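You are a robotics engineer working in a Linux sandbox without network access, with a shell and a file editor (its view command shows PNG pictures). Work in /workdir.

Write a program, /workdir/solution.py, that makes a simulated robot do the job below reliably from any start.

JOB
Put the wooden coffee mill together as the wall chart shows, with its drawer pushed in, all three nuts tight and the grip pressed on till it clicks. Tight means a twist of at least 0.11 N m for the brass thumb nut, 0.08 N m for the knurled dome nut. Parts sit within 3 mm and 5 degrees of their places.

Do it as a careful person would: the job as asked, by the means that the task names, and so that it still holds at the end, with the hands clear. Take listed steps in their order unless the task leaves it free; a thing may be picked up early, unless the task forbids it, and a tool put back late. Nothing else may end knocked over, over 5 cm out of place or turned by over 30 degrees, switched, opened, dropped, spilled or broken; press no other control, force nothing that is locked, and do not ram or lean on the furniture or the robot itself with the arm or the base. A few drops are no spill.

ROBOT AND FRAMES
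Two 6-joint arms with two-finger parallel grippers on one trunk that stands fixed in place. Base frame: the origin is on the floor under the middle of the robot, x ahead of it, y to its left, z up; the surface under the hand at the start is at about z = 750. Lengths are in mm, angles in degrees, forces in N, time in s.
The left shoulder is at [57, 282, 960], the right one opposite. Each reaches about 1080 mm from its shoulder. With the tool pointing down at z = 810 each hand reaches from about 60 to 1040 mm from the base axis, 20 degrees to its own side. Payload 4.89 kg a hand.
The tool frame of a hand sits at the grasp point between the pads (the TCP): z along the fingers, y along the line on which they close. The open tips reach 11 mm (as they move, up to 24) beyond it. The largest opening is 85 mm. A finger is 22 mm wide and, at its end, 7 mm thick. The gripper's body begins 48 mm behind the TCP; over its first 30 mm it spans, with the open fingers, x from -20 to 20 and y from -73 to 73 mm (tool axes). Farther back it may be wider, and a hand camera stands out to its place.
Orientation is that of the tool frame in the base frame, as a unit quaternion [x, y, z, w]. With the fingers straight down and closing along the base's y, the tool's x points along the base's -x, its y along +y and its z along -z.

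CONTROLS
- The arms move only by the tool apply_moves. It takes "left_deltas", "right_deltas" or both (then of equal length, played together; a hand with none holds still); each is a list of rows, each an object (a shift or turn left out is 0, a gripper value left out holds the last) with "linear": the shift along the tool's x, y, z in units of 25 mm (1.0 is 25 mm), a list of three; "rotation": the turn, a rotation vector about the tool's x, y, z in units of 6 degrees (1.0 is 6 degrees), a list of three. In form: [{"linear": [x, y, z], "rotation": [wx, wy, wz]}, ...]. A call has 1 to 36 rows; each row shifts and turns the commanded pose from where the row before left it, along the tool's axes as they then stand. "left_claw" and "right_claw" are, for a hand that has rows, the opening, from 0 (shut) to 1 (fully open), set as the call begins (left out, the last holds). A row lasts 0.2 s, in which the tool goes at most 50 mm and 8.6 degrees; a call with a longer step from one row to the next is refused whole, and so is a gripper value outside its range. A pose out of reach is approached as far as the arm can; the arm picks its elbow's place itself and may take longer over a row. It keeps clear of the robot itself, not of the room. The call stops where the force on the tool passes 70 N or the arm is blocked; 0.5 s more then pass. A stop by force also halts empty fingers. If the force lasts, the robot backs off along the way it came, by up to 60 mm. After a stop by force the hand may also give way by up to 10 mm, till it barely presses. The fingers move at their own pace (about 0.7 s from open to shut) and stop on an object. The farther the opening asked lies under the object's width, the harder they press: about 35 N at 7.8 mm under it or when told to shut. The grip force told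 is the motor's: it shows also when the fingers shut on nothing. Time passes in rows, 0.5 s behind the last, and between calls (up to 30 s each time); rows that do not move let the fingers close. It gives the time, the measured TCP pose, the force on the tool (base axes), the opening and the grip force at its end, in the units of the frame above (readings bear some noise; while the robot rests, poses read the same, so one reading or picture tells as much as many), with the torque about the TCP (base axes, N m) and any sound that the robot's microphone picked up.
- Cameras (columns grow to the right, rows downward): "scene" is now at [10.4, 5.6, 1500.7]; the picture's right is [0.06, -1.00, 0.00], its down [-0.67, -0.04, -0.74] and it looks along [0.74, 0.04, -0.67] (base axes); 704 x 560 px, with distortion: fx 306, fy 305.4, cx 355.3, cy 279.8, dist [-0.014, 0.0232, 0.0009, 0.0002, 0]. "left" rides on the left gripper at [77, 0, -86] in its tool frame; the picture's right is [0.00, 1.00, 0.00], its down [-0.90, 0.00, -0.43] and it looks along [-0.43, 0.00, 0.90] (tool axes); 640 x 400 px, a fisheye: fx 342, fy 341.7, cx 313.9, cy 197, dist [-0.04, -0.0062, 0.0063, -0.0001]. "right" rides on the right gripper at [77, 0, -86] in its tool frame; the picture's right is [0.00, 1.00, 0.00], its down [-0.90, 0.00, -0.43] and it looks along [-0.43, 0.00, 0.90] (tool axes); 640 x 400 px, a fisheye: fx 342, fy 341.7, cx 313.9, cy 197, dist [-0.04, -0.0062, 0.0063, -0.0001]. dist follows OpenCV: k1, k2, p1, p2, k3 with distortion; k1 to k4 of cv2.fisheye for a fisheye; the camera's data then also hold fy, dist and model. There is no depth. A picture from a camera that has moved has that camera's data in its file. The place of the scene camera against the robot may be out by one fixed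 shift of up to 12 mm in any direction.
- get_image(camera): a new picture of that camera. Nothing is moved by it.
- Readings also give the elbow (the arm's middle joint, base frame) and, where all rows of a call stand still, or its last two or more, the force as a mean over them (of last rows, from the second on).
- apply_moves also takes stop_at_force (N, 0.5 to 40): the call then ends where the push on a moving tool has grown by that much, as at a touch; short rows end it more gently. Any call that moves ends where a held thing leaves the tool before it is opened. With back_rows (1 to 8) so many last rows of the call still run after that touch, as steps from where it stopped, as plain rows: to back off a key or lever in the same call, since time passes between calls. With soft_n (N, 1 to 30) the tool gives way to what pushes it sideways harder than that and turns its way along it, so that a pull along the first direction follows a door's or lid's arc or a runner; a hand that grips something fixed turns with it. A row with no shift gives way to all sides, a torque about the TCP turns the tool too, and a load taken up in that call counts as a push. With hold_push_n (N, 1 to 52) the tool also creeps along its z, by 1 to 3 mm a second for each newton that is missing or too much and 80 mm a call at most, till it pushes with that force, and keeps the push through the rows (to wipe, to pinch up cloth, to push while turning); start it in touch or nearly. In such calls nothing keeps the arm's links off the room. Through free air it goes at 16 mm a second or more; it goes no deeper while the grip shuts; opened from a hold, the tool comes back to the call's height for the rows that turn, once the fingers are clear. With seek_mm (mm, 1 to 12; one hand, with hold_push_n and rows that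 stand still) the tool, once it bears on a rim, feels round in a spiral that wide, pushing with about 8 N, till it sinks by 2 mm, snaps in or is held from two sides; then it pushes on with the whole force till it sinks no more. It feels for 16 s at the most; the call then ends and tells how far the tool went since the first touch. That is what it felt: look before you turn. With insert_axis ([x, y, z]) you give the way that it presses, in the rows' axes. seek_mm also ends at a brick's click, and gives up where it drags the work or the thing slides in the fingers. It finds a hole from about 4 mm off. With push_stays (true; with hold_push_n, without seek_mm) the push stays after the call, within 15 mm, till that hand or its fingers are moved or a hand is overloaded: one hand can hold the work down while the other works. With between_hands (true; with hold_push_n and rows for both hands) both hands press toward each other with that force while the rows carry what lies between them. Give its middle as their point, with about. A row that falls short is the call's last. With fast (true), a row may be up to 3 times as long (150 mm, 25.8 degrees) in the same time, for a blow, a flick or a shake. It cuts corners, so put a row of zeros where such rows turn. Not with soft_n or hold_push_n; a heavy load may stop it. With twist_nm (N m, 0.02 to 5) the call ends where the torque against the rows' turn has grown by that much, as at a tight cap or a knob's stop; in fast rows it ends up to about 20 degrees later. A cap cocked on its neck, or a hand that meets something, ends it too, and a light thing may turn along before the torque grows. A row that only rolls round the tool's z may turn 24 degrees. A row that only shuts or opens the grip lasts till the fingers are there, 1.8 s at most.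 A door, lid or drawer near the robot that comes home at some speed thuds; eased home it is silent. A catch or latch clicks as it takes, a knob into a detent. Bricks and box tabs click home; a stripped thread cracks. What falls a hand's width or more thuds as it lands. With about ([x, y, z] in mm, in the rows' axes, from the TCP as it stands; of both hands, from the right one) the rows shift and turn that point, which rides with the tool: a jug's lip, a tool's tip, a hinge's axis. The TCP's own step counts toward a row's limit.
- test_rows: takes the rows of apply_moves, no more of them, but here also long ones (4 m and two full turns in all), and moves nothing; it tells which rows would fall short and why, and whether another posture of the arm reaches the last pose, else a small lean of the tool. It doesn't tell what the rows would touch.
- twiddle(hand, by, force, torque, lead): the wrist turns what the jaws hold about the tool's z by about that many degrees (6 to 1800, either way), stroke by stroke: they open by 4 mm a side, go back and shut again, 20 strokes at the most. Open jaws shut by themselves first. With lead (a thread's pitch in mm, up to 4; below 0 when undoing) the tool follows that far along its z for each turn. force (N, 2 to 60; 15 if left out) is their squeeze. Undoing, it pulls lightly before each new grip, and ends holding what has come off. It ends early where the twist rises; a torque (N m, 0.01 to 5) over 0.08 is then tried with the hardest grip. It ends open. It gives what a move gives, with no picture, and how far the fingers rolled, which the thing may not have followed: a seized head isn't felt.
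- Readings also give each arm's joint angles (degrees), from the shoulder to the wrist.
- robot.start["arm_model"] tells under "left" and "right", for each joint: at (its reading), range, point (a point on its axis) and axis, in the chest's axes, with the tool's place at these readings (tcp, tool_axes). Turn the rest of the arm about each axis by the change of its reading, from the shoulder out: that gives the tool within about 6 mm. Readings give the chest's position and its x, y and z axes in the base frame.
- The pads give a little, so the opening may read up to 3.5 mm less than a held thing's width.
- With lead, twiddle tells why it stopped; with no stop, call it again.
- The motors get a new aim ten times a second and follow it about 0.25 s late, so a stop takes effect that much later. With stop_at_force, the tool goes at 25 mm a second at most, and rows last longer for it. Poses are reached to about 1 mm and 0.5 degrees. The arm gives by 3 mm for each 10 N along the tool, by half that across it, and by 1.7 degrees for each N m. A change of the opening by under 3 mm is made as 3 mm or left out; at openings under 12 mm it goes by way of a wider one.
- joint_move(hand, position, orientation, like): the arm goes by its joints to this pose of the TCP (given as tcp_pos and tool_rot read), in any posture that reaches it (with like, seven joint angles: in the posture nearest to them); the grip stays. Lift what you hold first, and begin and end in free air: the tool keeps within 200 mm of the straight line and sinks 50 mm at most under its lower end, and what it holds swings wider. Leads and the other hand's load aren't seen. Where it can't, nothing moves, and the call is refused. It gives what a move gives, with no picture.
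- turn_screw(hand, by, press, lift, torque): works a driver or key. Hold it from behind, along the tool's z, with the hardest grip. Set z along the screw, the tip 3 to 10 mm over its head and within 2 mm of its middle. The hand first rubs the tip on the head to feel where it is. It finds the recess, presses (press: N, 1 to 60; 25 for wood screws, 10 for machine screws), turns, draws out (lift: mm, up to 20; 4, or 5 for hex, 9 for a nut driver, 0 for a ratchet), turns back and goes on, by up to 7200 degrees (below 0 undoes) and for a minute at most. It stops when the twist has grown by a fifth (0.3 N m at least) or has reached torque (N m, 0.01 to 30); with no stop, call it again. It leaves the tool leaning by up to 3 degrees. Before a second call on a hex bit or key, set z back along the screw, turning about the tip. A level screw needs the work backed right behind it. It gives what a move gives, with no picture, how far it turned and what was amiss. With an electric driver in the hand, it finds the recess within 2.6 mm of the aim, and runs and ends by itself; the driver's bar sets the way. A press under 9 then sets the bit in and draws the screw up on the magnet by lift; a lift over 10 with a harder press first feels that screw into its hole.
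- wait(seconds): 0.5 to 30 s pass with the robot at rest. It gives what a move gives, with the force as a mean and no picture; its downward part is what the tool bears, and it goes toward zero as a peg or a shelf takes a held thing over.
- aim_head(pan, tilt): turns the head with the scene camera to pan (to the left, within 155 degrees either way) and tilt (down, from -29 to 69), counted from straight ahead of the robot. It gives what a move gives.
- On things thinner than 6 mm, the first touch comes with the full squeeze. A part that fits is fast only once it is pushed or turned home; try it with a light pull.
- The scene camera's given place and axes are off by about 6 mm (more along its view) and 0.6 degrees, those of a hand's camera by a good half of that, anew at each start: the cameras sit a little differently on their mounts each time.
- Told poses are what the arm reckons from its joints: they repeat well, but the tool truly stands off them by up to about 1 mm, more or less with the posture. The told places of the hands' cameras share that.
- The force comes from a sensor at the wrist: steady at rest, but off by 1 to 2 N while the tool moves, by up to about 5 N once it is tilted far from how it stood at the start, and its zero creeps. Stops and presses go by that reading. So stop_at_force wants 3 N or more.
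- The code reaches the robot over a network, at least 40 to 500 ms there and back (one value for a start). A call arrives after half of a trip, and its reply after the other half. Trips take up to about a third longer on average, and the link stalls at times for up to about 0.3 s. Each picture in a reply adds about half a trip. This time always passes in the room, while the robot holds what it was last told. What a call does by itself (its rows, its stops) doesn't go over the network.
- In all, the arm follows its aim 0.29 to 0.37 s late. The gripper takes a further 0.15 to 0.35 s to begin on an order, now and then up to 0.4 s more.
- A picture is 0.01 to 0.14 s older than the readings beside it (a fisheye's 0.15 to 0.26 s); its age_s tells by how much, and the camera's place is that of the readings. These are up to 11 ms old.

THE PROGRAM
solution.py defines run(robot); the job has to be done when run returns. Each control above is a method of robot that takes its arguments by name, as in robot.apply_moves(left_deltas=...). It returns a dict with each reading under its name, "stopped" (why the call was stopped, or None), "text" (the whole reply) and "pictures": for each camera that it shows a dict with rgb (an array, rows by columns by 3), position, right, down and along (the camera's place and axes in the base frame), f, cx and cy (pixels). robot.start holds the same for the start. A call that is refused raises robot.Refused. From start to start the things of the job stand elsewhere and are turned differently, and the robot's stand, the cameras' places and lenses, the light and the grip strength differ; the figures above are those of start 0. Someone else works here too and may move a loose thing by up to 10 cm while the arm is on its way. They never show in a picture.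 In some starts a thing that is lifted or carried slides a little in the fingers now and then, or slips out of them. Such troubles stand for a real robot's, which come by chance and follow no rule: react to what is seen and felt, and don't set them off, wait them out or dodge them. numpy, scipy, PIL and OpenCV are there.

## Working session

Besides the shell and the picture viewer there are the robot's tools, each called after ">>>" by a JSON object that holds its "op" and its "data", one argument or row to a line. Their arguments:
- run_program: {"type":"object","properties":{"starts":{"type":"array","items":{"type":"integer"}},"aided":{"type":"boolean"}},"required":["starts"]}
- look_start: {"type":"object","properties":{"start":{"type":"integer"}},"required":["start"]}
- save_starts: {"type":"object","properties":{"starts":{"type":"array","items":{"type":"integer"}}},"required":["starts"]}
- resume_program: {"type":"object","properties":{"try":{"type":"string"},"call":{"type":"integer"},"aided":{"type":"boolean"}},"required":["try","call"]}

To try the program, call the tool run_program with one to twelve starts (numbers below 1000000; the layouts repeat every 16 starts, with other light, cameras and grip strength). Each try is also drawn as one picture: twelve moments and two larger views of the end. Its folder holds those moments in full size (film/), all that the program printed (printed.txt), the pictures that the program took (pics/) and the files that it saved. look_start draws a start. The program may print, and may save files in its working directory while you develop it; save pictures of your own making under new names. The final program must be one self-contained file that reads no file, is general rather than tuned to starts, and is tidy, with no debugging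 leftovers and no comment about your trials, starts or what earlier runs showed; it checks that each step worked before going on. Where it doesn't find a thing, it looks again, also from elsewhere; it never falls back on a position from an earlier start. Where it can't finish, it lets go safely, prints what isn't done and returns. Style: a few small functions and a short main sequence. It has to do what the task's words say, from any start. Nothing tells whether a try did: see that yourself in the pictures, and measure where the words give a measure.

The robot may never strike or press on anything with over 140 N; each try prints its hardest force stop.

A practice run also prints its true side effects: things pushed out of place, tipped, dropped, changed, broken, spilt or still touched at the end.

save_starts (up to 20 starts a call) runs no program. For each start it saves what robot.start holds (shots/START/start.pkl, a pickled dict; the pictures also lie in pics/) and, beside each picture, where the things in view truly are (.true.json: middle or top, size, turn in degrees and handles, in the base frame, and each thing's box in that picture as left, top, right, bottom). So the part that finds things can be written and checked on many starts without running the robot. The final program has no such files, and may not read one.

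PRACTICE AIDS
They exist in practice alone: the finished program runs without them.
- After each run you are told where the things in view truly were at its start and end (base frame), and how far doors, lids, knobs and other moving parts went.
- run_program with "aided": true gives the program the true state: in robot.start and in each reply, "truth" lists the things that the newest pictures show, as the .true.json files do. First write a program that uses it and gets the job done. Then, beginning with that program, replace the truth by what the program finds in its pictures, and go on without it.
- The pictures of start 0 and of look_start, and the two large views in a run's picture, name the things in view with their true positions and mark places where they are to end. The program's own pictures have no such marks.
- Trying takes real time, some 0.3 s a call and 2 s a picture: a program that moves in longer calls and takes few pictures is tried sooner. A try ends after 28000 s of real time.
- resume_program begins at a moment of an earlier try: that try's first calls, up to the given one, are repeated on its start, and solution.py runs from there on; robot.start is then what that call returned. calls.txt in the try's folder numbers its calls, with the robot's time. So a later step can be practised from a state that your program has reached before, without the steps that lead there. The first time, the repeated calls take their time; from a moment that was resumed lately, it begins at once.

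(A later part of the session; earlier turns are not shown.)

View /tmp/a.png

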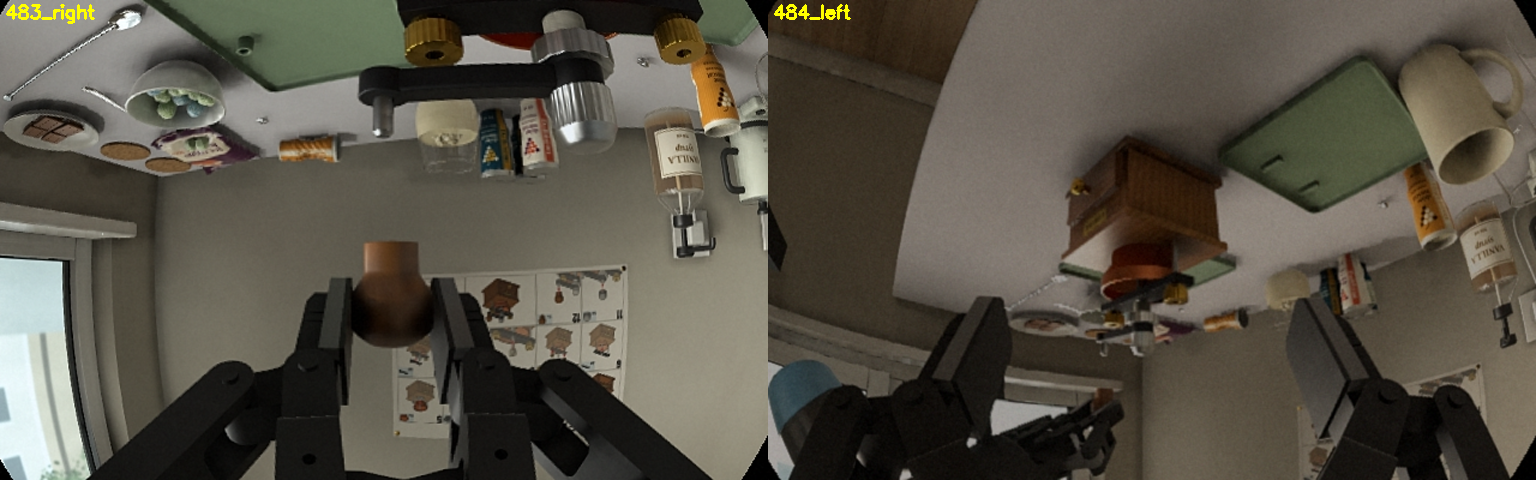

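```bash
cd /workdir/dev; wc -l p*.py; cat p1_geometry.py p3_parts.py
```

```text
  160 p1_geometry.py
  160 p2_vision.py
   72 p3_parts.py
  141 p4_hand.py
   80 p5_search.py
   97 p6_bench.py
   86 p7_plan.py
  220 p8_moves.py
  308 p9_job.py
 1324 total
from contextlib import suppress
from itertools import product

import cv2
import numpy as np
from scipy.spatial.transform import Rotation

# ---------------------------------------------------------------- poses (4 x 4, mm and degrees)

X, Y, Z = np.eye(3)


def shift(x=0., y=0., z=0.):
    T = np.eye(4)
    T[:3, 3] = x, y, z
    return T


def turn(x=0., y=0., z=0.):
    T = np.eye(4)
    T[:3, :3] = Rotation.from_rotvec([x, y, z], degrees=True).as_matrix()
    return T


def carry(T, points):
    return np.asarray(points, float) @ T[:3, :3].T + T[:3, 3]


def rotvec(T):
    return Rotation.from_matrix(T[:3, :3]).as_rotvec(degrees=True)


def heading(v):
    return np.degrees(np.arctan2(v[1], v[0]))


def lean(T):
    return np.degrees(np.arccos(np.clip(T[2, 2], -1, 1)))


def wrap(angle, period=360):
    return (angle + period / 2) % period - period / 2


def unit(v):
    return v / (np.linalg.norm(v, axis=-1, keepdims=True) + 1e-9)


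inv, norm = np.linalg.inv, np.linalg.norm

# ---------------------------------------------------------------- solids


def line(a, b, step):
    """Points on a straight edge, each with its direction."""
    a, b = np.asarray(a, float), np.asarray(b, float)
    n = max(1, int(norm(b - a) / step))
    return np.hstack([a + np.outer((np.arange(n) + .5) / n, b - a), np.tile(unit(b - a), (n, 1))])


def circle(x, y, z, r, step):
    a = np.linspace(0, 2 * np.pi, max(10, int(2 * np.pi * r / step)), endpoint=False)
    c, s = np.cos(a), np.sin(a)
    return np.column_stack([x + r * c, y + r * s, z + 0 * a, -s, c, 0 * a])


class Box:
    """A block between two corners, with upright bores (x, y, radius)."""

    def __init__(self, lo, hi, bores=(), place=np.eye(4)):
        self.lo, self.hi, self.bores, self.place = np.minimum(lo, hi), np.maximum(lo, hi), bores, place
        self.hull = carry(place, [[x, y, z] for x in (lo[0], hi[0]) for y in (lo[1], hi[1]) for z in (lo[2], hi[2])])
        self.back = inv(place)

    def holds(self, P):
        inside = ((P > self.lo + .1) & (P < self.hi - .1)).all(-1)
        for x, y, r in self.bores:
            inside &= np.hypot(P[..., 0] - x, P[..., 1] - y) > r + .1
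        return inside

    def edges(self, eye, step):
        corners = carry(self.back, self.hull)
        found = [line(corners[i], corners[i + d], step) for d in (1, 2, 4) for i in range(8) if not i & d]
        return np.vstack(found + [circle(x, y, self.hi[2], r, step / 2) for x, y, r in self.bores])


class Lathe:
    """A closed outline of (radius, height) corners, turned about the z axis."""

    def __init__(self, outline, place=np.eye(4)):
        self.outline, self.place, self.back = np.array(outline, float), place, inv(place)
        self.hull = carry(place, np.vstack([circle(0, 0, z, r, r / 4)[:, :3] for r, z in outline if r]))
        self.low = self.outline[:, 1].min() - 1
        cells = np.round((self.outline - [0, self.low]) * 10).astype(np.int32)
        section = cv2.fillPoly(np.zeros(cells.max(0)[::-1] + 10, np.uint8), [cells], 1)
        self.section = cv2.erode(section, np.ones((5, 5), np.uint8)).astype(bool)

    def holds(self, P):
        rows, columns = self.section.shape
        return self.section[np.clip((P[..., 2] - self.low) * 10 + .5, 0, rows - 1).astype(int),
                            np.minimum(np.hypot(P[..., 0], P[..., 1]) * 10 + .5, columns - 1).astype(int)]

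    def edges(self, eye, step):
        """The sharp rims, and the outline of everything else."""
        found, sides = [], unit(np.roll(self.outline, -1, 0) - self.outline)
        for (r, z), before, after in zip(self.outline, np.roll(sides, 1, 0), sides):
            if r:
                rim = circle(0, 0, z, r, step)
                sight = np.column_stack([rim[:, :2] @ eye[:2] / r - r, eye[2] - rim[:, 2]])
                grazed = (sight @ [before[1], -before[0]]) * (sight @ [after[1], -after[0]]) < 0
                found.append(rim[grazed | (before @ after < .83)])
        for (r0, z0), (r1, z1) in zip(self.outline, self.outline[1:]):
            if z1 > z0 + 1 and r0 and r1:
                graze = (r0 + (r1 - r0) / (z1 - z0) * (eye[2] - z0)) / (np.hypot(eye[0], eye[1]) + 1e-9)
                for a in np.arctan2(eye[1], eye[0]) + np.arccos(np.clip(graze, -1, 1)) * np.array([-1, 1]):
                    c, s = np.cos(a), np.sin(a)
                    found += [line([r0 * c, r0 * s, z0], [r1 * c, r1 * s, z1], step * .7)] * int(abs(graze) < 1)
        return np.vstack(found)


def tube(r, z0, z1, bore=0., place=np.eye(4)):
    return Lathe([(bore, z0), (r, z0), (r, z1), (bore, z1)], place)


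class Shape:
    def __init__(self, *pieces):
        self.pieces = pieces
        self.hull = np.vstack([p.hull for p in pieces])
        self.middle = (self.hull.min(0) + self.hull.max(0)) / 2
        self.radius = norm(self.hull - self.middle, axis=1).max()
        scatter = np.random.default_rng(0).uniform(self.hull.min(0), self.hull.max(0), (600, 3))
        self.core = scatter[self.holds(scatter)][:40]

    def holds(self, points):
        return np.any([p.holds(carry(p.back, points)) for p in self.pieces], 0)

    def hides(self, points, eye):
        """Which of the points cannot be seen from the eye (both in the shape's frame)."""
        way = unit(eye - points)
        near = ((self.middle - points) * way).sum(1)
        chord = self.radius ** 2 + near ** 2 - ((self.middle - points) ** 2).sum(1)
        maybe = (chord > 0) & (near + self.radius > 0)
        start = np.maximum(near[maybe] - np.sqrt(chord[maybe]), 0)
        end = np.minimum(near[maybe] + np.sqrt(chord[maybe]), norm(eye - points[maybe], axis=1))
        t = start[:, None] + np.outer(end - start, np.linspace(0, 1, 20 + int(self.radius * .6)) ** 1.6)
        probes = points[maybe, None] + t[..., None] * way[maybe, None]
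        hidden = np.zeros(len(points), bool)
        hidden[maybe] = self.holds(probes).any(1)
        return hidden

    def edges(self, T, eye, others=(), step=None):
        """The edge points (own frame) and their directions that show from the eye, past other (shape, pose)s."""
        own_eye, found = carry(inv(T), eye), []
        for p in self.pieces:
            e = p.edges(carry(p.back, own_eye), step or 1.2 + self.radius / 25)
            found.append(np.hstack([carry(p.place, e[:, :3]), e[:, 3:] @ p.place[:3, :3].T]))
        e = np.vstack(found)
        for shape, pose in ((self, T), *others):
            e = e[~shape.hides(carry(inv(pose) @ T, e[:, :3]), carry(inv(pose), eye))]
        return e[:, :3], e[:, 3:]

# ---------------------------------------------------------------- the mill and its parts (origin: middle of the underside)

TABLE, TRAY, RIM = 750., 754., 762.
POST = 49.

BODY = Shape(Box([-60, -60, 78], [60, 60, 85.7], [(0, 0, 21.7)]), Box([-60.5, -60.5, 2], [60.5, 60.5, 11]),
             Box([-55, 44.5, 11], [55, 55, 78]), Box([-55, -44.5, 11], [55, -55, 78]),
             Box([-55, -44.5, 48], [-44, 44.5, 78]), Box([44, -44.5, 11], [55, 44.5, 78]),
             tube(3, 85, 140, place=shift(y=POST)), tube(3, 85, 140, place=shift(y=-POST)))
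DRAWER = Shape(Box([-8, -46.75, 0], [0, 46.75, 38.5]), Box([0, 37.5, 0], [92.5, 42.6, 34.5]),
               Box([0, -37.5, 0], [92.5, -42.6, 34.5]), Box([87.5, -37.5, 0], [92.5, 37.5, 34.5]),
               Box([0, -37.5, 0], [87.5, 37.5, 4]),
               Lathe([(0, 0), (3.5, 0), (3.5, 11), (7.5, 12), (7.5, 19), (0, 19)], shift(-8, 0, 19.3) @ turn(y=-90)))
SPINDLE = Shape(Lathe([(0, 0), (4, 0), (4, 13), (15.75, 13), (15.75, 15), (7.75, 37), (0, 37)]), tube(6, 36, 79),
                tube(4, 78, 119))
RING = Shape(Lathe([(17, 0), (21, 0), (21, 12), (27, 12), (27, 21), (15, 21), (10.75, 14)]))
HOPPER = Shape(Lathe([(28, 0), (30, 0), (30, 13), (39.75, 26.5), (39.75, 38), (37.5, 38), (37.5, 27.5), (23.75, 12.75),
                      (16.5, 12.75), (16.5, 10.5), (28, 10.5)]))
BRIDGE = Shape(Box([-59.5, -11, 0], [59.5, 11, 8], [(0, 0, 6.1), (POST, 0, 3.2), (-POST, 0, 3.2)]))
THUMB_NUT = Shape(Lathe([(3, 0), (7, 0), (7, 5), (10.3, 5), (10.3, 14), (3, 14)]))
SPACER = Shape(tube(8, 0, 12, 4.3))
WHEEL = Shape(tube(14.7, 0, 8.7, 4.1))
CRANK = Shape(tube(10, 0, 8.7, 4.1), Box([8, -5.75, 0], [62, 5.75, 8.25]), tube(8.75, 0, 8.7, place=shift(68)),
              tube(3.5, 8.7, 22, place=shift(68)))
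DOME_NUT = Shape(Lathe([(0, 0), (10.7, 0), (10.7, 12.5), (9, 16), (6.5, 18.7), (3, 20), (0, 20)]))
GRIP = Shape(Lathe([(4, 0), (9, 0), (9, 10), (13.3, 17.3), (13.3, 26.8), (9.75, 30.5), (5, 33), (0, 33), (0, 14), (4, 14)]))


class Part:
    """A loose part, and where it is: by itself (pose), on the mill (fitted, in the mill's frame) or neither.

    seat: its place on the mill; snug, proud: how far above that its close fit begins, and it may be let go.
    band, width, spots: the heights between which it is held, its width there, and where that is.
    lies: the (tilt, lift)s in which it can rest, the usual one first; twins: the turns that leave it the same."""

    def __init__(self, name, shape, paint, seat=None, snug=0, band=None, width=0, lies=((0, 0),), twins=range(0, 360, 15),
                 spots=((0, 0),), proud=0., pitch=0.):
        self.name, self.shape, self.paint, self.seat, self.snug, self.proud = name, shape, paint, seat, snug, proud
        self.band, self.width, self.spots, self.lies, self.pitch = band, width, spots, lies, pitch
        self.twins, self.round = np.array([turn(z=a) for a in twins]), len(twins) > 2
        self.pose = self.fitted = None

    def resting(self, tilt, lift=0):
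        """Its poses at one tilt on the ground, with its middle over the origin."""
        T = turn(y=tilt) @ shift(*-self.shape.middle)
        T = shift(z=lift - carry(T, self.shape.hull)[:, 2].min()) @ T
        step = (360 if tilt % 180 == 0 else 20) if self.round else 10
        return [turn(z=yaw) @ T for yaw in range(0, 360 if self.round else 360 // len(self.twins), step)]

    def give(self, T):
        """How far a guess at its pose may be corrected."""
        if 5 < lean(T) < 175:
            return [4, 4, 1, 6, 6, 8]
        return [4, 4, 0, 0, 0, 0 if self.round else 8]


def mill_parts():
    """The parts in the order of the wall chart."""
    any_way = (0, 0), (180, 0), (90, 0)
    return [Part('drawer', DRAWER, WOOD, shift(-54.5, 0, 11), 0, (20, 34.5), 5, twins=[0], spots=[(25, -40), (25, 40)]),
            Part('spindle', SPINDLE, STEEL, shift(z=54), 13, (58, 79), 12, ((0, 0), (96.5, 0))),
            Part('grinding ring', RING, STEEL, shift(z=74), 12, (12, 21), 54, any_way[:2], proud=2.5),
            Part('hopper', HOPPER, COPPER, shift(z=86), 10, (26.5, 38), 79.5, ((0, 0), (180, 0), (70, 0))),
            Part('bridge', BRIDGE, BLACK, shift(z=124) @ turn(z=-90), 17, (0, 8), 22, ((0, 7), (0, 0)), [0, 180]),
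            Part('left thumb nut', THUMB_NUT, BRASS, shift(0, POST, 132), 8, (5, 14), 20.6, any_way, proud=5.5, pitch=1.),
            Part('right thumb nut', THUMB_NUT, BRASS, shift(0, -POST, 132), 8, (5, 14), 20.6, any_way, proud=5.5, pitch=1.),
            Part('spacer', SPACER, WHITE, shift(z=134), 39, (0, 12), 16, ((0, 0), (90, 0))),
            Part('setting wheel', WHEEL, STEEL, shift(z=146), 27, (0, 8.7), 29.4),
            Part('crank', CRANK, BLACK, shift(z=155) @ turn(z=-15), 18, (0, 8.25), 11.5, twins=[0], spots=[(24, 0), (36, 0)]),
            Part('dome nut', DOME_NUT, STEEL, shift(z=164), 10, (0, 12.5), 21.4, ((0, 0), (90, 0)), proud=8.7, pitch=1.25),
            Part('grip', GRIP, WOOD, None, 14, (17.3, 26.8), 26.6, ((90, 0), (76, 0), (0, 0), (180, 0)), proud=8.)]
```

```bash
cd /workdir/dev; cat p8_moves.py
```

```text
# ---------------------------------------------------------------- moving parts about


def travel(bench, hand, goal, gap=None, land=True):
    """Up, across above everything on the way and, with land, down to the goal."""
    route = np.linspace(hand.aim[:2, 3], goal[:2, 3], 20)
    clear = 12 + max([TABLE + 50] + [carry(T, shape.hull)[:, 2].max() for shape, T in bench.things()
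                                     if norm(route - carry(T, shape.middle)[:2], axis=1).min() < shape.radius + 90])
    lowest = np.vstack([grid([-11, 11], [0], [24]), grid([-42, 100], [0], [-76])]
                       + ([carry(hand.held, hand.load.shape.hull)] if hand.load else []))
    up, over = (hand.within_reach(shift(z=max(0, clear - carry(T, lowest)[:, 2].min())) @ T) for T in (hand.aim, goal))
    for leg, claw in [(up, None), (over, gap)] + [(goal, None)] * land:
        if (claw is not None or not np.allclose(leg, hand.aim, atol=.02)) and not hand.move(leg, pace=35, gap=claw):
            raise Mishap(f'the {hand.side} hand did not get to its place')


def park(bench, hand):
    """Takes a hand out of the way, to where its camera sees the mill."""
    goal = shift(*bench.mill.pose[:3, 3]) @ turn(z=-55 * hand.outward) @ shift(-260, 0, 230) @ tool(0, 38)
    if norm((goal - hand.aim)[:3, 3]) > 20:
        travel(bench, hand, goal, OPEN)


def on_seat(bench, hand, part):
    """Tells whether a part shows on or over its seat, and counts it as fitted if it is down."""
    view, shape = hand.look(), part.shape
    bench.check_mill(hand, view)
    seat, others = bench.mill.pose @ part.seat, bench.things(part)
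    T, _ = best_shift(shape, seat, [view], np.outer(np.arange(part.snug + 4), Z), 1, others)
    part.pose, score = fit(shape, T, [view], [1, 1, 2, 3, 3, 0 if part.round else 5], others=others)
    core = carry(part.pose, shape.core)
    hidden = np.any([other.hides(carry(inv(T), core), carry(inv(T), view.eye)) for other, T in others], 0)
    there = not hidden.all() and score * paint_share(view, view.painted(part.paint), core[~hidden]) > .17
    height = (carry(part.pose, shape.hull) - carry(seat, shape.hull))[:, 2].max()
    part.fitted = part.seat if there and height < max(part.proud + 6, .7 * part.snug) else None
    return there


def take(bench, hand, part, targets):
    """Picks a part up so that it can be set down at one of the targets; tells whether there is a way to."""
    for looks in range(4):
        grasp, cost = plan_grasp(bench, hand, part, targets)
        if cost > TOO_HARD:
            return False
        top = carry(part.pose, part.shape.hull)[:, 2].max() - carry(grasp, [0, 0, fingertip(part.width)])[2]
        hover = shift(z=top + 28) @ grasp
        if looks == 3 or looks and norm((hover - hand.aim)[:3, 3]) < 15 and norm(rotvec(inv(hover) @ hand.aim)) < 32:
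            break
        park(bench, bench.other(hand))
        travel(bench, hand, hover, opening(part))
        cells, on_mill = bench.cells(carry(part.pose, part.shape.middle), 8, 1.5), part.pose[2, 3] > TABLE + 48
        if not (on_seat(bench, hand, part) if on_mill else bench.find(part, [hand.look()], cells, LIKELY, hunches=[part.pose])):
            raise Mishap(f'the {part.name} is not where it was')
    hand.move(shift(z=top + 12) @ grasp, pace=15)
    if not hand.move(grasp, pace=4, stop_at_force=5) and hand.pose[2, 3] > grasp[2, 3] + 1.5:
        bench.bumps.append((mirrored(finger_boxes(hand.gap)[:1]), hand.pose))
        raise Mishap(f'the fingers met something beside the {part.name}')
    hand.fingers(0)
    if abs(hand.gap - part.width) > 3.5:
        raise Mishap(f'the fingers did not get the {part.name}')
    hand.load, hand.held = part, inv(hand.pose) @ part.pose
    part.pose, part.fitted, bench.bumps = None, None, []
    if not hand.move(shift(z=20) @ hand.aim, pace=5, stop_at_force=7):
        release(hand, 0)
        raise Mishap(f'the {part.name} is stuck')
    return True


def check_load(hand, view):
    """Corrects the load's pose in the hand by a view; tells whether it has stayed put, rather than sagged or swung."""
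    shape, T, give = hand.load.shape, hand.pose @ hand.held, [1, .5, 1, .3, 1, .3]
    near, score = fit(shape, T, [view], give, hand.pose)
    sags, pads = np.outer(np.arange(-10, 4), Z), hand.pose @ shift(z=15)
    far = max((best_shift(shape, nudge(T, [0, 0, 0, 0, a, 0], pads), [view], sags, 1) for a in span(24, 4)),
              key=lambda one: one[1])[0]
    far, far_score = fit(shape, far, [view], give, hand.pose)
    slid = far_score > score + .08
    hand.held = inv(hand.pose) @ (far if slid else near)
    return not slid


def headroom(bench, part, T):
    """How far above the pose T a part has to be to clear all that is under it."""
    corner = T[:2, 3] - 350
    under = relief([(part.shape, T)], corner) > TABLE
    return relief(bench.things(part), corner)[under].max() - carry(T, part.shape.hull)[:, 2].min()


def handiest(bench, hand, targets):
    """The index of the target at which the load is best set down."""
    cost = hindrance(bench, hand, hand.load, targets @ inv(hand.held))
    if cost.min() > 4 * TOO_HARD:
        raise Mishap(f'the {hand.load.name} cannot be set down as it is held')
    return cost.argmin()


def line_up(bench, hand):
    """Brings the load just over its seat in steps, looking at it and at the mill; returns the tool pose that seats it."""
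    part = hand.load
    for _ in range(4):
        seats = part.seat @ part.twins
        seat = seats[handiest(bench, hand, bench.mill.pose @ shift(z=part.proud) @ seats)]
        travel(bench, hand, bench.mill.pose @ seat @ inv(hand.held), land=False)
        for height in (headroom(bench, part, bench.mill.pose @ seat) + 10, part.snug + 6, part.snug + 2.5):
            view = hand.look()
            if not check_load(hand, view) & bench.check_mill(hand, view):
                break
            goal = bench.mill.pose @ seat @ inv(hand.held)
            if not hand.move(shift(z=height) @ goal, pace=4, stop_at_force=6):
                break
        else:
            return goal
    raise Mishap(f'the {part.name} could not be lined up')


def probe(hand, goal, offsets, force):
    """Lowers the load at one offset from the goal after the other; yields how far above the goal it comes to rest."""
    above = hand.aim
    for x, y in offsets:
        if not np.allclose(hand.aim, shift(x, y) @ above):
            hand.move(shift(z=above[2, 3] - hand.aim[2, 3]) @ hand.aim, shift(x, y) @ above, pace=5)
        hand.move(shift(x, y, -3) @ goal, pace=1.5, stop_at_force=force)
        yield hand.pose[2, 3] - goal[2, 3]


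def all_round(radius, count):
    return [radius * turn(z=360 * k / count)[:2, 0] for k in range(count)]


def lower(hand, goal, force):
    """Lowers the load to the goal; where it catches, it is tried all round and at last felt in. Tells whether it is down."""
    down = max(4, hand.load.proud + 2)
    if any(height < down for height in probe(hand, goal, [(0, 0), *all_round(1.2, 5), (0, 0)], force)):
        return True
    hand.move(hand.aim, hold_push_n=12, seek_mm=3, insert_axis=(-hand.aim[2, :3]).tolist())
    return hand.pose[2, 3] < goal[2, 3] + down and check_load(hand, hand.look())


def find_thread(hand, goal, force):
    """A nut sinks only a little onto its thread, so it is first set down off centre for comparison."""
    heights = []
    for height in probe(hand, goal, [5 * goal[:2, 1], (0, 0), *all_round(1.7, 6), *all_round(3.2, 11)], force):
        if heights and height < np.median(heights) - .7:
            return True
        heights.append(height)
    return False


def release(hand, rise):
    hand.fingers(opening(hand.give_up_load()))
    if rise:
        hand.move(shift(z=rise) @ hand.aim, pace=15)


def rests_aside(bench, hand, part, tilt):
    spot = bench.free_spot(hand, part)
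    rests = part.resting(tilt)
    return spot @ (rests[0] @ part.twins if part.round and tilt == 0 else np.array(rests + [T @ turn(z=180) for T in rests] * part.round))


def put_aside(bench, hand, tilt):
    """Sets the load down on a free spot."""
    targets = rests_aside(bench, hand, hand.load, tilt)
    target = targets[handiest(bench, hand, targets)]
    travel(bench, hand, shift(z=15) @ target @ inv(hand.held))
    check_load(hand, hand.look())
    hand.move(shift(z=-4) @ target @ inv(hand.held), pace=3, stop_at_force=4)
    part = hand.load
    release(hand, 35)
    part.pose = target


def move_aside(bench, part, tilts):
    """Moves a part to a free spot, at the first of the tilts that can be had."""
    hand = bench.nearer_hand(part.pose)
    for tilt in tilts:
        if take(bench, hand, part, rests_aside(bench, hand, part, tilt)):
            return put_aside(bench, hand, tilt)
    raise Mishap(f'there is no way to take the {part.name}')


def fetch(bench, part, targets):
    """Takes a part for one of the targets, by way of a free spot if it lies badly; returns the hand."""
    for _ in range(3):
        hand = bench.nearer_hand(part.pose)
        if take(bench, hand, part, targets):
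            return hand
        move_aside(bench, part, (0, 90))
    raise Mishap(f'the {part.name} could not be turned the right way up')


def tour(bench, height):
    """Views of the trays and the table before them."""
    views = []
    for hand in bench.hands:
        park(bench, bench.other(hand))
        for x, y in ((-170, 110), (-50, 177)):
            travel(bench, hand, shift(x, y * hand.outward, height) @ bench.middle @ tool(0), OPEN)
            views.append(hand.look())
    return views


def look_for(bench, part):
    """Searches round the place where a part was last, and then the whole table."""
    views = []
    if part.pose is not None:
        last, hand = part.pose[:3, 3], bench.nearer_hand(part.pose)
        park(bench, bench.other(hand))
        if part.snug and part.seat is not None and norm((bench.mill.pose @ part.seat)[:2, 3] - last[:2]) < 15:
            travel(bench, hand, bench.mill.pose @ shift(*part.seat[:3, 3] + [0, 0, 70]) @ tool(0), OPEN, land=False)
            if on_seat(bench, hand, part):
                return
        for x in (-60, -150):
            travel(bench, hand, hand.within_reach(shift(last[0] + x, last[1], TABLE + 180) @ tool(0)), OPEN, land=False)
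            views.append(hand.look())
            if bench.find(part, views, bench.cells(last, 130, 2.5), SURE):
                return
    if not bench.find(part, views + tour(bench, 220), bench.cells(bench.middle[:3, 3] - [80, 0, 0], 340, 2.5), LIKELY):
        raise Mishap(f'the {part.name} is nowhere to be seen')
```

```bash
cd /workdir/dev; cat p9_job.py
```

```text
# ---------------------------------------------------------------- the steps of the job


def survey(bench):
    """Finds the mill, the trays and the parts."""
    views = [hand.look() for hand in bench.hands]
    travel(bench, bench.left, shift(480, 330, 1050) @ tool(0))
    for x, y in ((600, 0), (500, -120), (680, 60)):
        travel(bench, bench.right, shift(x, y, 1050) @ tool(0))
        views.append(bench.right.look())
        if bench.find_mill(views, (770, 0), 300):
            break
    else:
        raise Mishap('the mill is nowhere to be seen')
    bench.middle = shift(*bench.mill.pose[:3, 3])
    views = bench.first_views = tour(bench, 175)
    bench.find_mill(views, bench.mill.pose[:3, 3], 40)
    bench.trays = [find_tray(views[1]), find_tray(views[3])]
    if None in bench.trays:
        raise Mishap('a tray is nowhere to be seen')
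    cells = bench.cells(bench.middle[:3, 3] - [45, 0, 0], 290, 2.5)
    by_ease = sorted(bench.parts, key=lambda part: (part.paint is STEEL, -part.shape.radius if part.width > 25 else 0))
    for need, lies in ((SURE, 1), (LIKELY, None)):
        for part in by_ease:
            if part.pose is None:
                bench.find(part, views, cells[bench.laid_out(cells)], need, part.lies[:lies])


def workplace(bench):
    """Where the mill is best worked on: drawn out from between the trays."""
    left, right = (carry(T, shape.hull) for shape, T in bench.trays)
    x = min(bench.mill.pose[0, 3], min(left[:, 0].min(), right[:, 0].min()) - 22)
    place = shift(x, (left[:, 1].min() + right[:, 1].max()) / 2, TABLE)
    while max(hand.stretch(place @ shift(z=250) @ DOWN) for hand in bench.hands) > .95:
        place = shift(-10) @ place
    return place


def clear_lane(bench, part):
    """Moves a part off the table before the mill."""
    x, y, z = carry(inv(workplace(bench)), carry(part.pose, part.shape.middle))
    if x > -250 and abs(y) < 125 and not bench.on_tray(part.pose[None, :3, 3])[0]:
        move_aside(bench, part, (round(lean(part.pose) / 90) * 90, 0))


def draw_mill_out(bench, mill):
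    """Slides the mill to the workplace by its top plate, one finger in the hole."""
    place = workplace(bench)
    hand = min(bench.hands, key=lambda hand: hand.stretch(mill.pose @ shift(z=160) @ DOWN))
    hold = shift(-39.5, 0, 73 + fingertip(41)) @ tool(-90 * hand.outward)
    park(bench, bench.other(hand))
    for _ in range(3):
        travel(bench, hand, mill.pose @ shift(z=70) @ hold, 56)
        if bench.check_mill(hand, hand.look()):
            if norm((mill.pose - place)[:3, 3]) < 20:
                return
            hand.move(mill.pose @ shift(z=20) @ hold, pace=20)
            if not hand.move(mill.pose @ hold, pace=4, stop_at_force=6):
                raise Mishap('the fingers met something on the mill')
            hand.fingers(0)
            if abs(hand.gap - 40) < 5:
                hand.move(place @ hold, pace=10)
                moved = hand.pose @ inv(hold)
                mill.pose = shift(*moved[:2, 3], TABLE) @ turn(z=heading(moved[:3, 0]))
            hand.fingers(56)
    raise Mishap('the mill could not be drawn out')


def look_at_front(bench, hand):
    park(bench, bench.other(hand))
    travel(bench, hand, bench.mill.pose @ shift(-140, 0, 130) @ tool(0, 20))
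    view = hand.look()
    bench.check_mill(hand, view)
    return view


def drawer_gap(bench, hand, drawer):
    """How far the drawer stands out of the mill."""
    view = look_at_front(bench, hand)
    home, others = bench.mill.pose @ drawer.seat, [(BODY, bench.mill.pose)]
    T, _ = best_shift(DRAWER, home, [view], np.outer(np.arange(-120, 2), home[:3, 0]), 1, others)
    T, score = fit(DRAWER, T, [view], [3, 1, 1, 0, 2, 2], others=others)
    if score < LIKELY:
        drawer.pose, drawer.fitted = T, None
        raise Mishap('the drawer is not in the mill')
    drawer.fitted = inv(bench.mill.pose) @ T
    return (drawer.seat - drawer.fitted)[0, 3]


def carry_drawer_in(bench, drawer):
    """Carries the drawer half way into the mill, which the hand hides meanwhile; returns the hand."""
    before, halfway = shift(-160, 0, 12), shift(-96, 0, 12)
    look_at_front(bench, bench.nearer_hand(drawer.pose))
    hand = fetch(bench, drawer, [bench.mill.pose @ shift(-10) @ halfway])
    travel(bench, hand, bench.mill.pose @ before @ inv(hand.held))
    check_load(hand, hand.look())
    for y, z in ((0, 0), (0, -1.2), (0, 1.2), (2, 0), (-2, 0)):
        way = bench.mill.pose @ shift(0, y, z)
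        hand.move(way @ before @ inv(hand.held), pace=5)
        hand.move(way @ halfway @ inv(hand.held), pace=2, stop_at_force=3.5)
        if (inv(way) @ hand.pose @ hand.held)[0, 3] > -110:
            release(hand, 0)
            hand.move(shift(-25, 0, 50) @ hand.aim, pace=15)
            return hand
    hand.move(way @ before @ inv(hand.held), pace=8)
    raise Mishap('the drawer caught on the mill')


def slide_drawer_in(bench, drawer):
    """Puts the drawer into the mill, if it is not there yet, and pushes it home with the fingertips."""
    hand = carry_drawer_in(bench, drawer) if drawer.fitted is None else bench.left
    for allowed in (1.8, 3, 3):
        gap = drawer_gap(bench, hand, drawer)
        if gap < allowed:
            return
        inward = bench.mill.pose[:3, 0]
        push = bench.mill.pose @ shift(-90.5, 0, 27) @ tool(0, 30) @ shift(z=-fingertip(0))
        back = shift(*-(gap + 12) * inward) @ push
        hand.move(shift(z=50) @ back, gap=0)
        hand.move(back, pace=12)
        hand.move(shift(*4 * inward) @ push, pace=3, stop_at_force=4)
        hand.move(shift(-15, 0, 30) @ hand.aim, pace=15, gap=OPEN)
    raise Mishap('the drawer does not go home')


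def set_on(bench, part, force=4):
    """Fetches a part and sets it on its seat; returns the hand, open round it."""
    hand = fetch(bench, part, bench.mill.pose @ shift(z=part.proud) @ part.seat @ part.twins)
    for _ in range(3):
        if (find_thread if part.pitch else lower)(hand, line_up(bench, hand), force):
            release(hand, 0)
            return hand
        hand.move(shift(z=15) @ hand.aim, pace=5)
    raise Mishap(f'the {part.name} does not go on')


def stack(bench, part):
    """Sets a part on, lifts the hand off and makes sure by a look that the part is down."""
    if part.fitted is None:
        hand = set_on(bench, part)
        rise = headroom(bench, part, bench.mill.pose @ part.seat) + part.shape.hull[:, 2].max() + 12
        hand.move(shift(z=rise) @ hand.aim, pace=15)
        if not on_seat(bench, hand, part) or part.fitted is None:
            raise Mishap(f'the {part.name} is not on its seat')


def over(bench, part, height, gap, yaw=0.):
    """The tool pose with the fingertips, that far apart, that high above a part's seat."""
    return shift(*carry(bench.mill.pose @ part.seat, [0, 0, height + fingertip(gap)])) @ tool(yaw)


def touch_top(bench, hand, part, yaw=0.):
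    """Sets the shut fingertips on a part; returns how far it stands above its seat."""
    top = over(bench, part, part.shape.hull[:, 2].max(), 0, yaw)
    travel(bench, hand, shift(z=22) @ top, 0)
    hand.move(shift(z=-7) @ top, pace=2, stop_at_force=4)
    return hand.pose[2, 3] - top[2, 3]


def turn_nut(bench, hand, nut, torque, rounds):
    """Turns a nut down its thread, by 1000 degrees a round; tells whether the twist has reached the torque."""
    travel(bench, hand, over(bench, nut, 36, nut.width), nut.width + 10)
    bench.check_mill(hand, hand.look())
    hand.move(over(bench, nut, 30, nut.width), pace=8)
    for _ in range(rounds):
        hand.move(over(bench, nut, 7.5, nut.width), pace=4, stop_at_force=5)
        report = hand.twiddle(by=1000, lead=nut.pitch, torque=torque)
        if 'hold nothing' in report:
            nut.pose = nut.fitted = None
            raise Mishap(f'the {nut.name} has come off')
        if 'torque asked' in report:
            return True
    return False


def check_nut(bench, hand, nut, tight):
    height = touch_top(bench, hand, nut)
    hand.move(shift(z=25) @ hand.aim, pace=10)
    if height > 3 or not tight:
        raise Mishap(f'the {nut.name} does not go down tight')


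def start_thumb_nut(bench, nut):
    """Runs a nut down to just above the bridge, which would tip if one end were tightened alone."""
    stack(bench, nut)
    turn_nut(bench, free_hand_at(bench, nut), nut, .15, 2)


def tighten_thumb_nut(bench, nut):
    stack(bench, nut)
    hand = free_hand_at(bench, nut)
    check_nut(bench, hand, nut, turn_nut(bench, hand, nut, .15, 4))


def free_hand_at(bench, part):
    """The hand on the side of a part's seat, with the other one out of its way."""
    hand = bench.nearer_hand(bench.mill.pose @ part.seat)
    park(bench, bench.other(hand))
    return hand


def screw_dome_nut_on(bench, nut):
    """The left hand stops the spindle from turning: it pinches the setting wheel towards the left thumb nut."""
    left, right = bench.hands
    pinch = shift(8, 22.3, 146) @ tool(0, 80) @ shift(z=-fingertip(74))
    stack(bench, nut)
    park(bench, left)
    travel(bench, right, over(bench, nut, 50, nut.width, 60), nut.width + 10)
    bench.check_mill(right, right.look())
    travel(bench, left, bench.mill.pose @ shift(-130) @ pinch, OPEN)
    left.move(bench.mill.pose @ shift(-35) @ pinch, pace=20)
    try:
        left.move(bench.mill.pose @ pinch, pace=5, stop_at_force=5)
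        left.fingers(0)
        if abs(left.gap - 72) > 5:
            raise Mishap('the setting wheel could not be held')
        tight = turn_nut(bench, right, nut, .14, 5)
    finally:
        left.fingers(OPEN)
        left.move(bench.mill.pose @ shift(-130) @ pinch, pace=15)
    check_nut(bench, right, nut, tight)


def point_crank(bench, crank):
    """Turns the spindle by the dome nut until the crank points to the right, as on the chart."""
    hand, nut, grip = bench.right, *bench.parts[-2:]
    park(bench, bench.left)
    for _ in range(5):
        travel(bench, hand, bench.mill.pose @ shift(10, -40, 260) @ tool(90), OPEN)
        view = hand.look()
        bench.check_mill(hand, view)
        hub, others = bench.mill.pose @ shift(z=crank.seat[2, 3]), bench.things(crank)
        T = max((best_shift(CRANK, hub @ turn(z=a), [view], np.zeros((1, 3)), 2, others) for a in range(-180, 180, 2)),
                key=lambda one: one[1])[0]
        T, _ = fit(CRANK, T, [view], [.5, .5, 1, 2, 2, 4], pivot=np.zeros(3), others=others)
        crank.fitted = inv(bench.mill.pose) @ T
        grip.seat, off = crank.fitted @ shift(68, 0, 8.7), wrap(-90 - heading(crank.fitted[:3, 0]))
        if abs(off) < 2:
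            return
        hand.move(over(bench, nut, 40, nut.width, 20 - off / 2), gap=nut.width + 10)
        hand.move(over(bench, nut, 4, nut.width, 20 - off / 2), pace=5, stop_at_force=5)
        hand.fingers(0)
        hand.move(over(bench, nut, 4, nut.width, 20 + off / 2), pace=4)
        hand.fingers(nut.width + 10)
    raise Mishap('the crank does not point to the right')


def press_grip_on(bench, grip):
    """Sets the grip on the crank's pin and presses on its top, harder and harder, till it snaps in."""
    if grip.fitted is None:
        bench.left.heard = bench.right.heard = ''
        set_on(bench, grip, 12)
    hand = free_hand_at(bench, grip)
    touch_top(bench, hand, grip, 45)
    for push in (15, 22, 30, 40, 52, None):
        snapped = 'snap' in bench.left.heard + bench.right.heard
        if push and not snapped:
            hand.move(*[hand.aim] * 10, hold_push_n=push)
    hand.move(shift(z=25) @ hand.aim, pace=10)
    if not snapped:
        raise Mishap('the grip does not click')
    grip.fitted = grip.seat


def free_hands(bench):
    """Sets down what a hand still holds, and lifts the hands off the work."""
    for hand in bench.hands:
        if hand.load:
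            put_aside(bench, hand, round(lean(hand.pose @ hand.held) / 90) * 90)
        elif hand.gap < 60:
            hand.fingers(hand.gap + 9)


def persist(bench, step, part):
    """Does a step, trying again after a mishap."""
    for tries in range(6):
        try:
            if tries:
                free_hands(bench)
            if part is not bench.mill and part.fitted is None and (tries or part.pose is None):
                look_for(bench, part)
            return step(bench, part)
        except Mishap as mishap:
            print('Mishap:', mishap)
    raise Mishap(f'giving up on the {part.name}')


def run(robot):
    bench = Bench(robot)
    drawer, spindle, ring, hopper, bridge, left_nut, right_nut, spacer, wheel, crank, dome_nut, grip = bench.parts
    steps = [*[(clear_lane, part) for part in bench.parts], (draw_mill_out, bench.mill), (slide_drawer_in, drawer),
             (stack, spindle), (stack, ring), (stack, hopper), (stack, bridge),
             (start_thumb_nut, left_nut), (start_thumb_nut, right_nut),
             (tighten_thumb_nut, right_nut), (tighten_thumb_nut, left_nut),
             (stack, spacer), (stack, wheel), (stack, crank), (screw_dome_nut_on, dome_nut),
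             (point_crank, crank), (press_grip_on, grip), (point_crank, crank), (slide_drawer_in, drawer)]
    try:
        survey(bench)
        for step, part in steps:
            persist(bench, step, part)
        print('The coffee mill is put together.')
    except (Mishap, robot.Refused) as trouble:
        print('Not done:', trouble)
    with suppress(Mishap, robot.Refused):
        free_hands(bench)
        for hand in bench.hands:
            travel(bench, hand, hand.home, OPEN)
```

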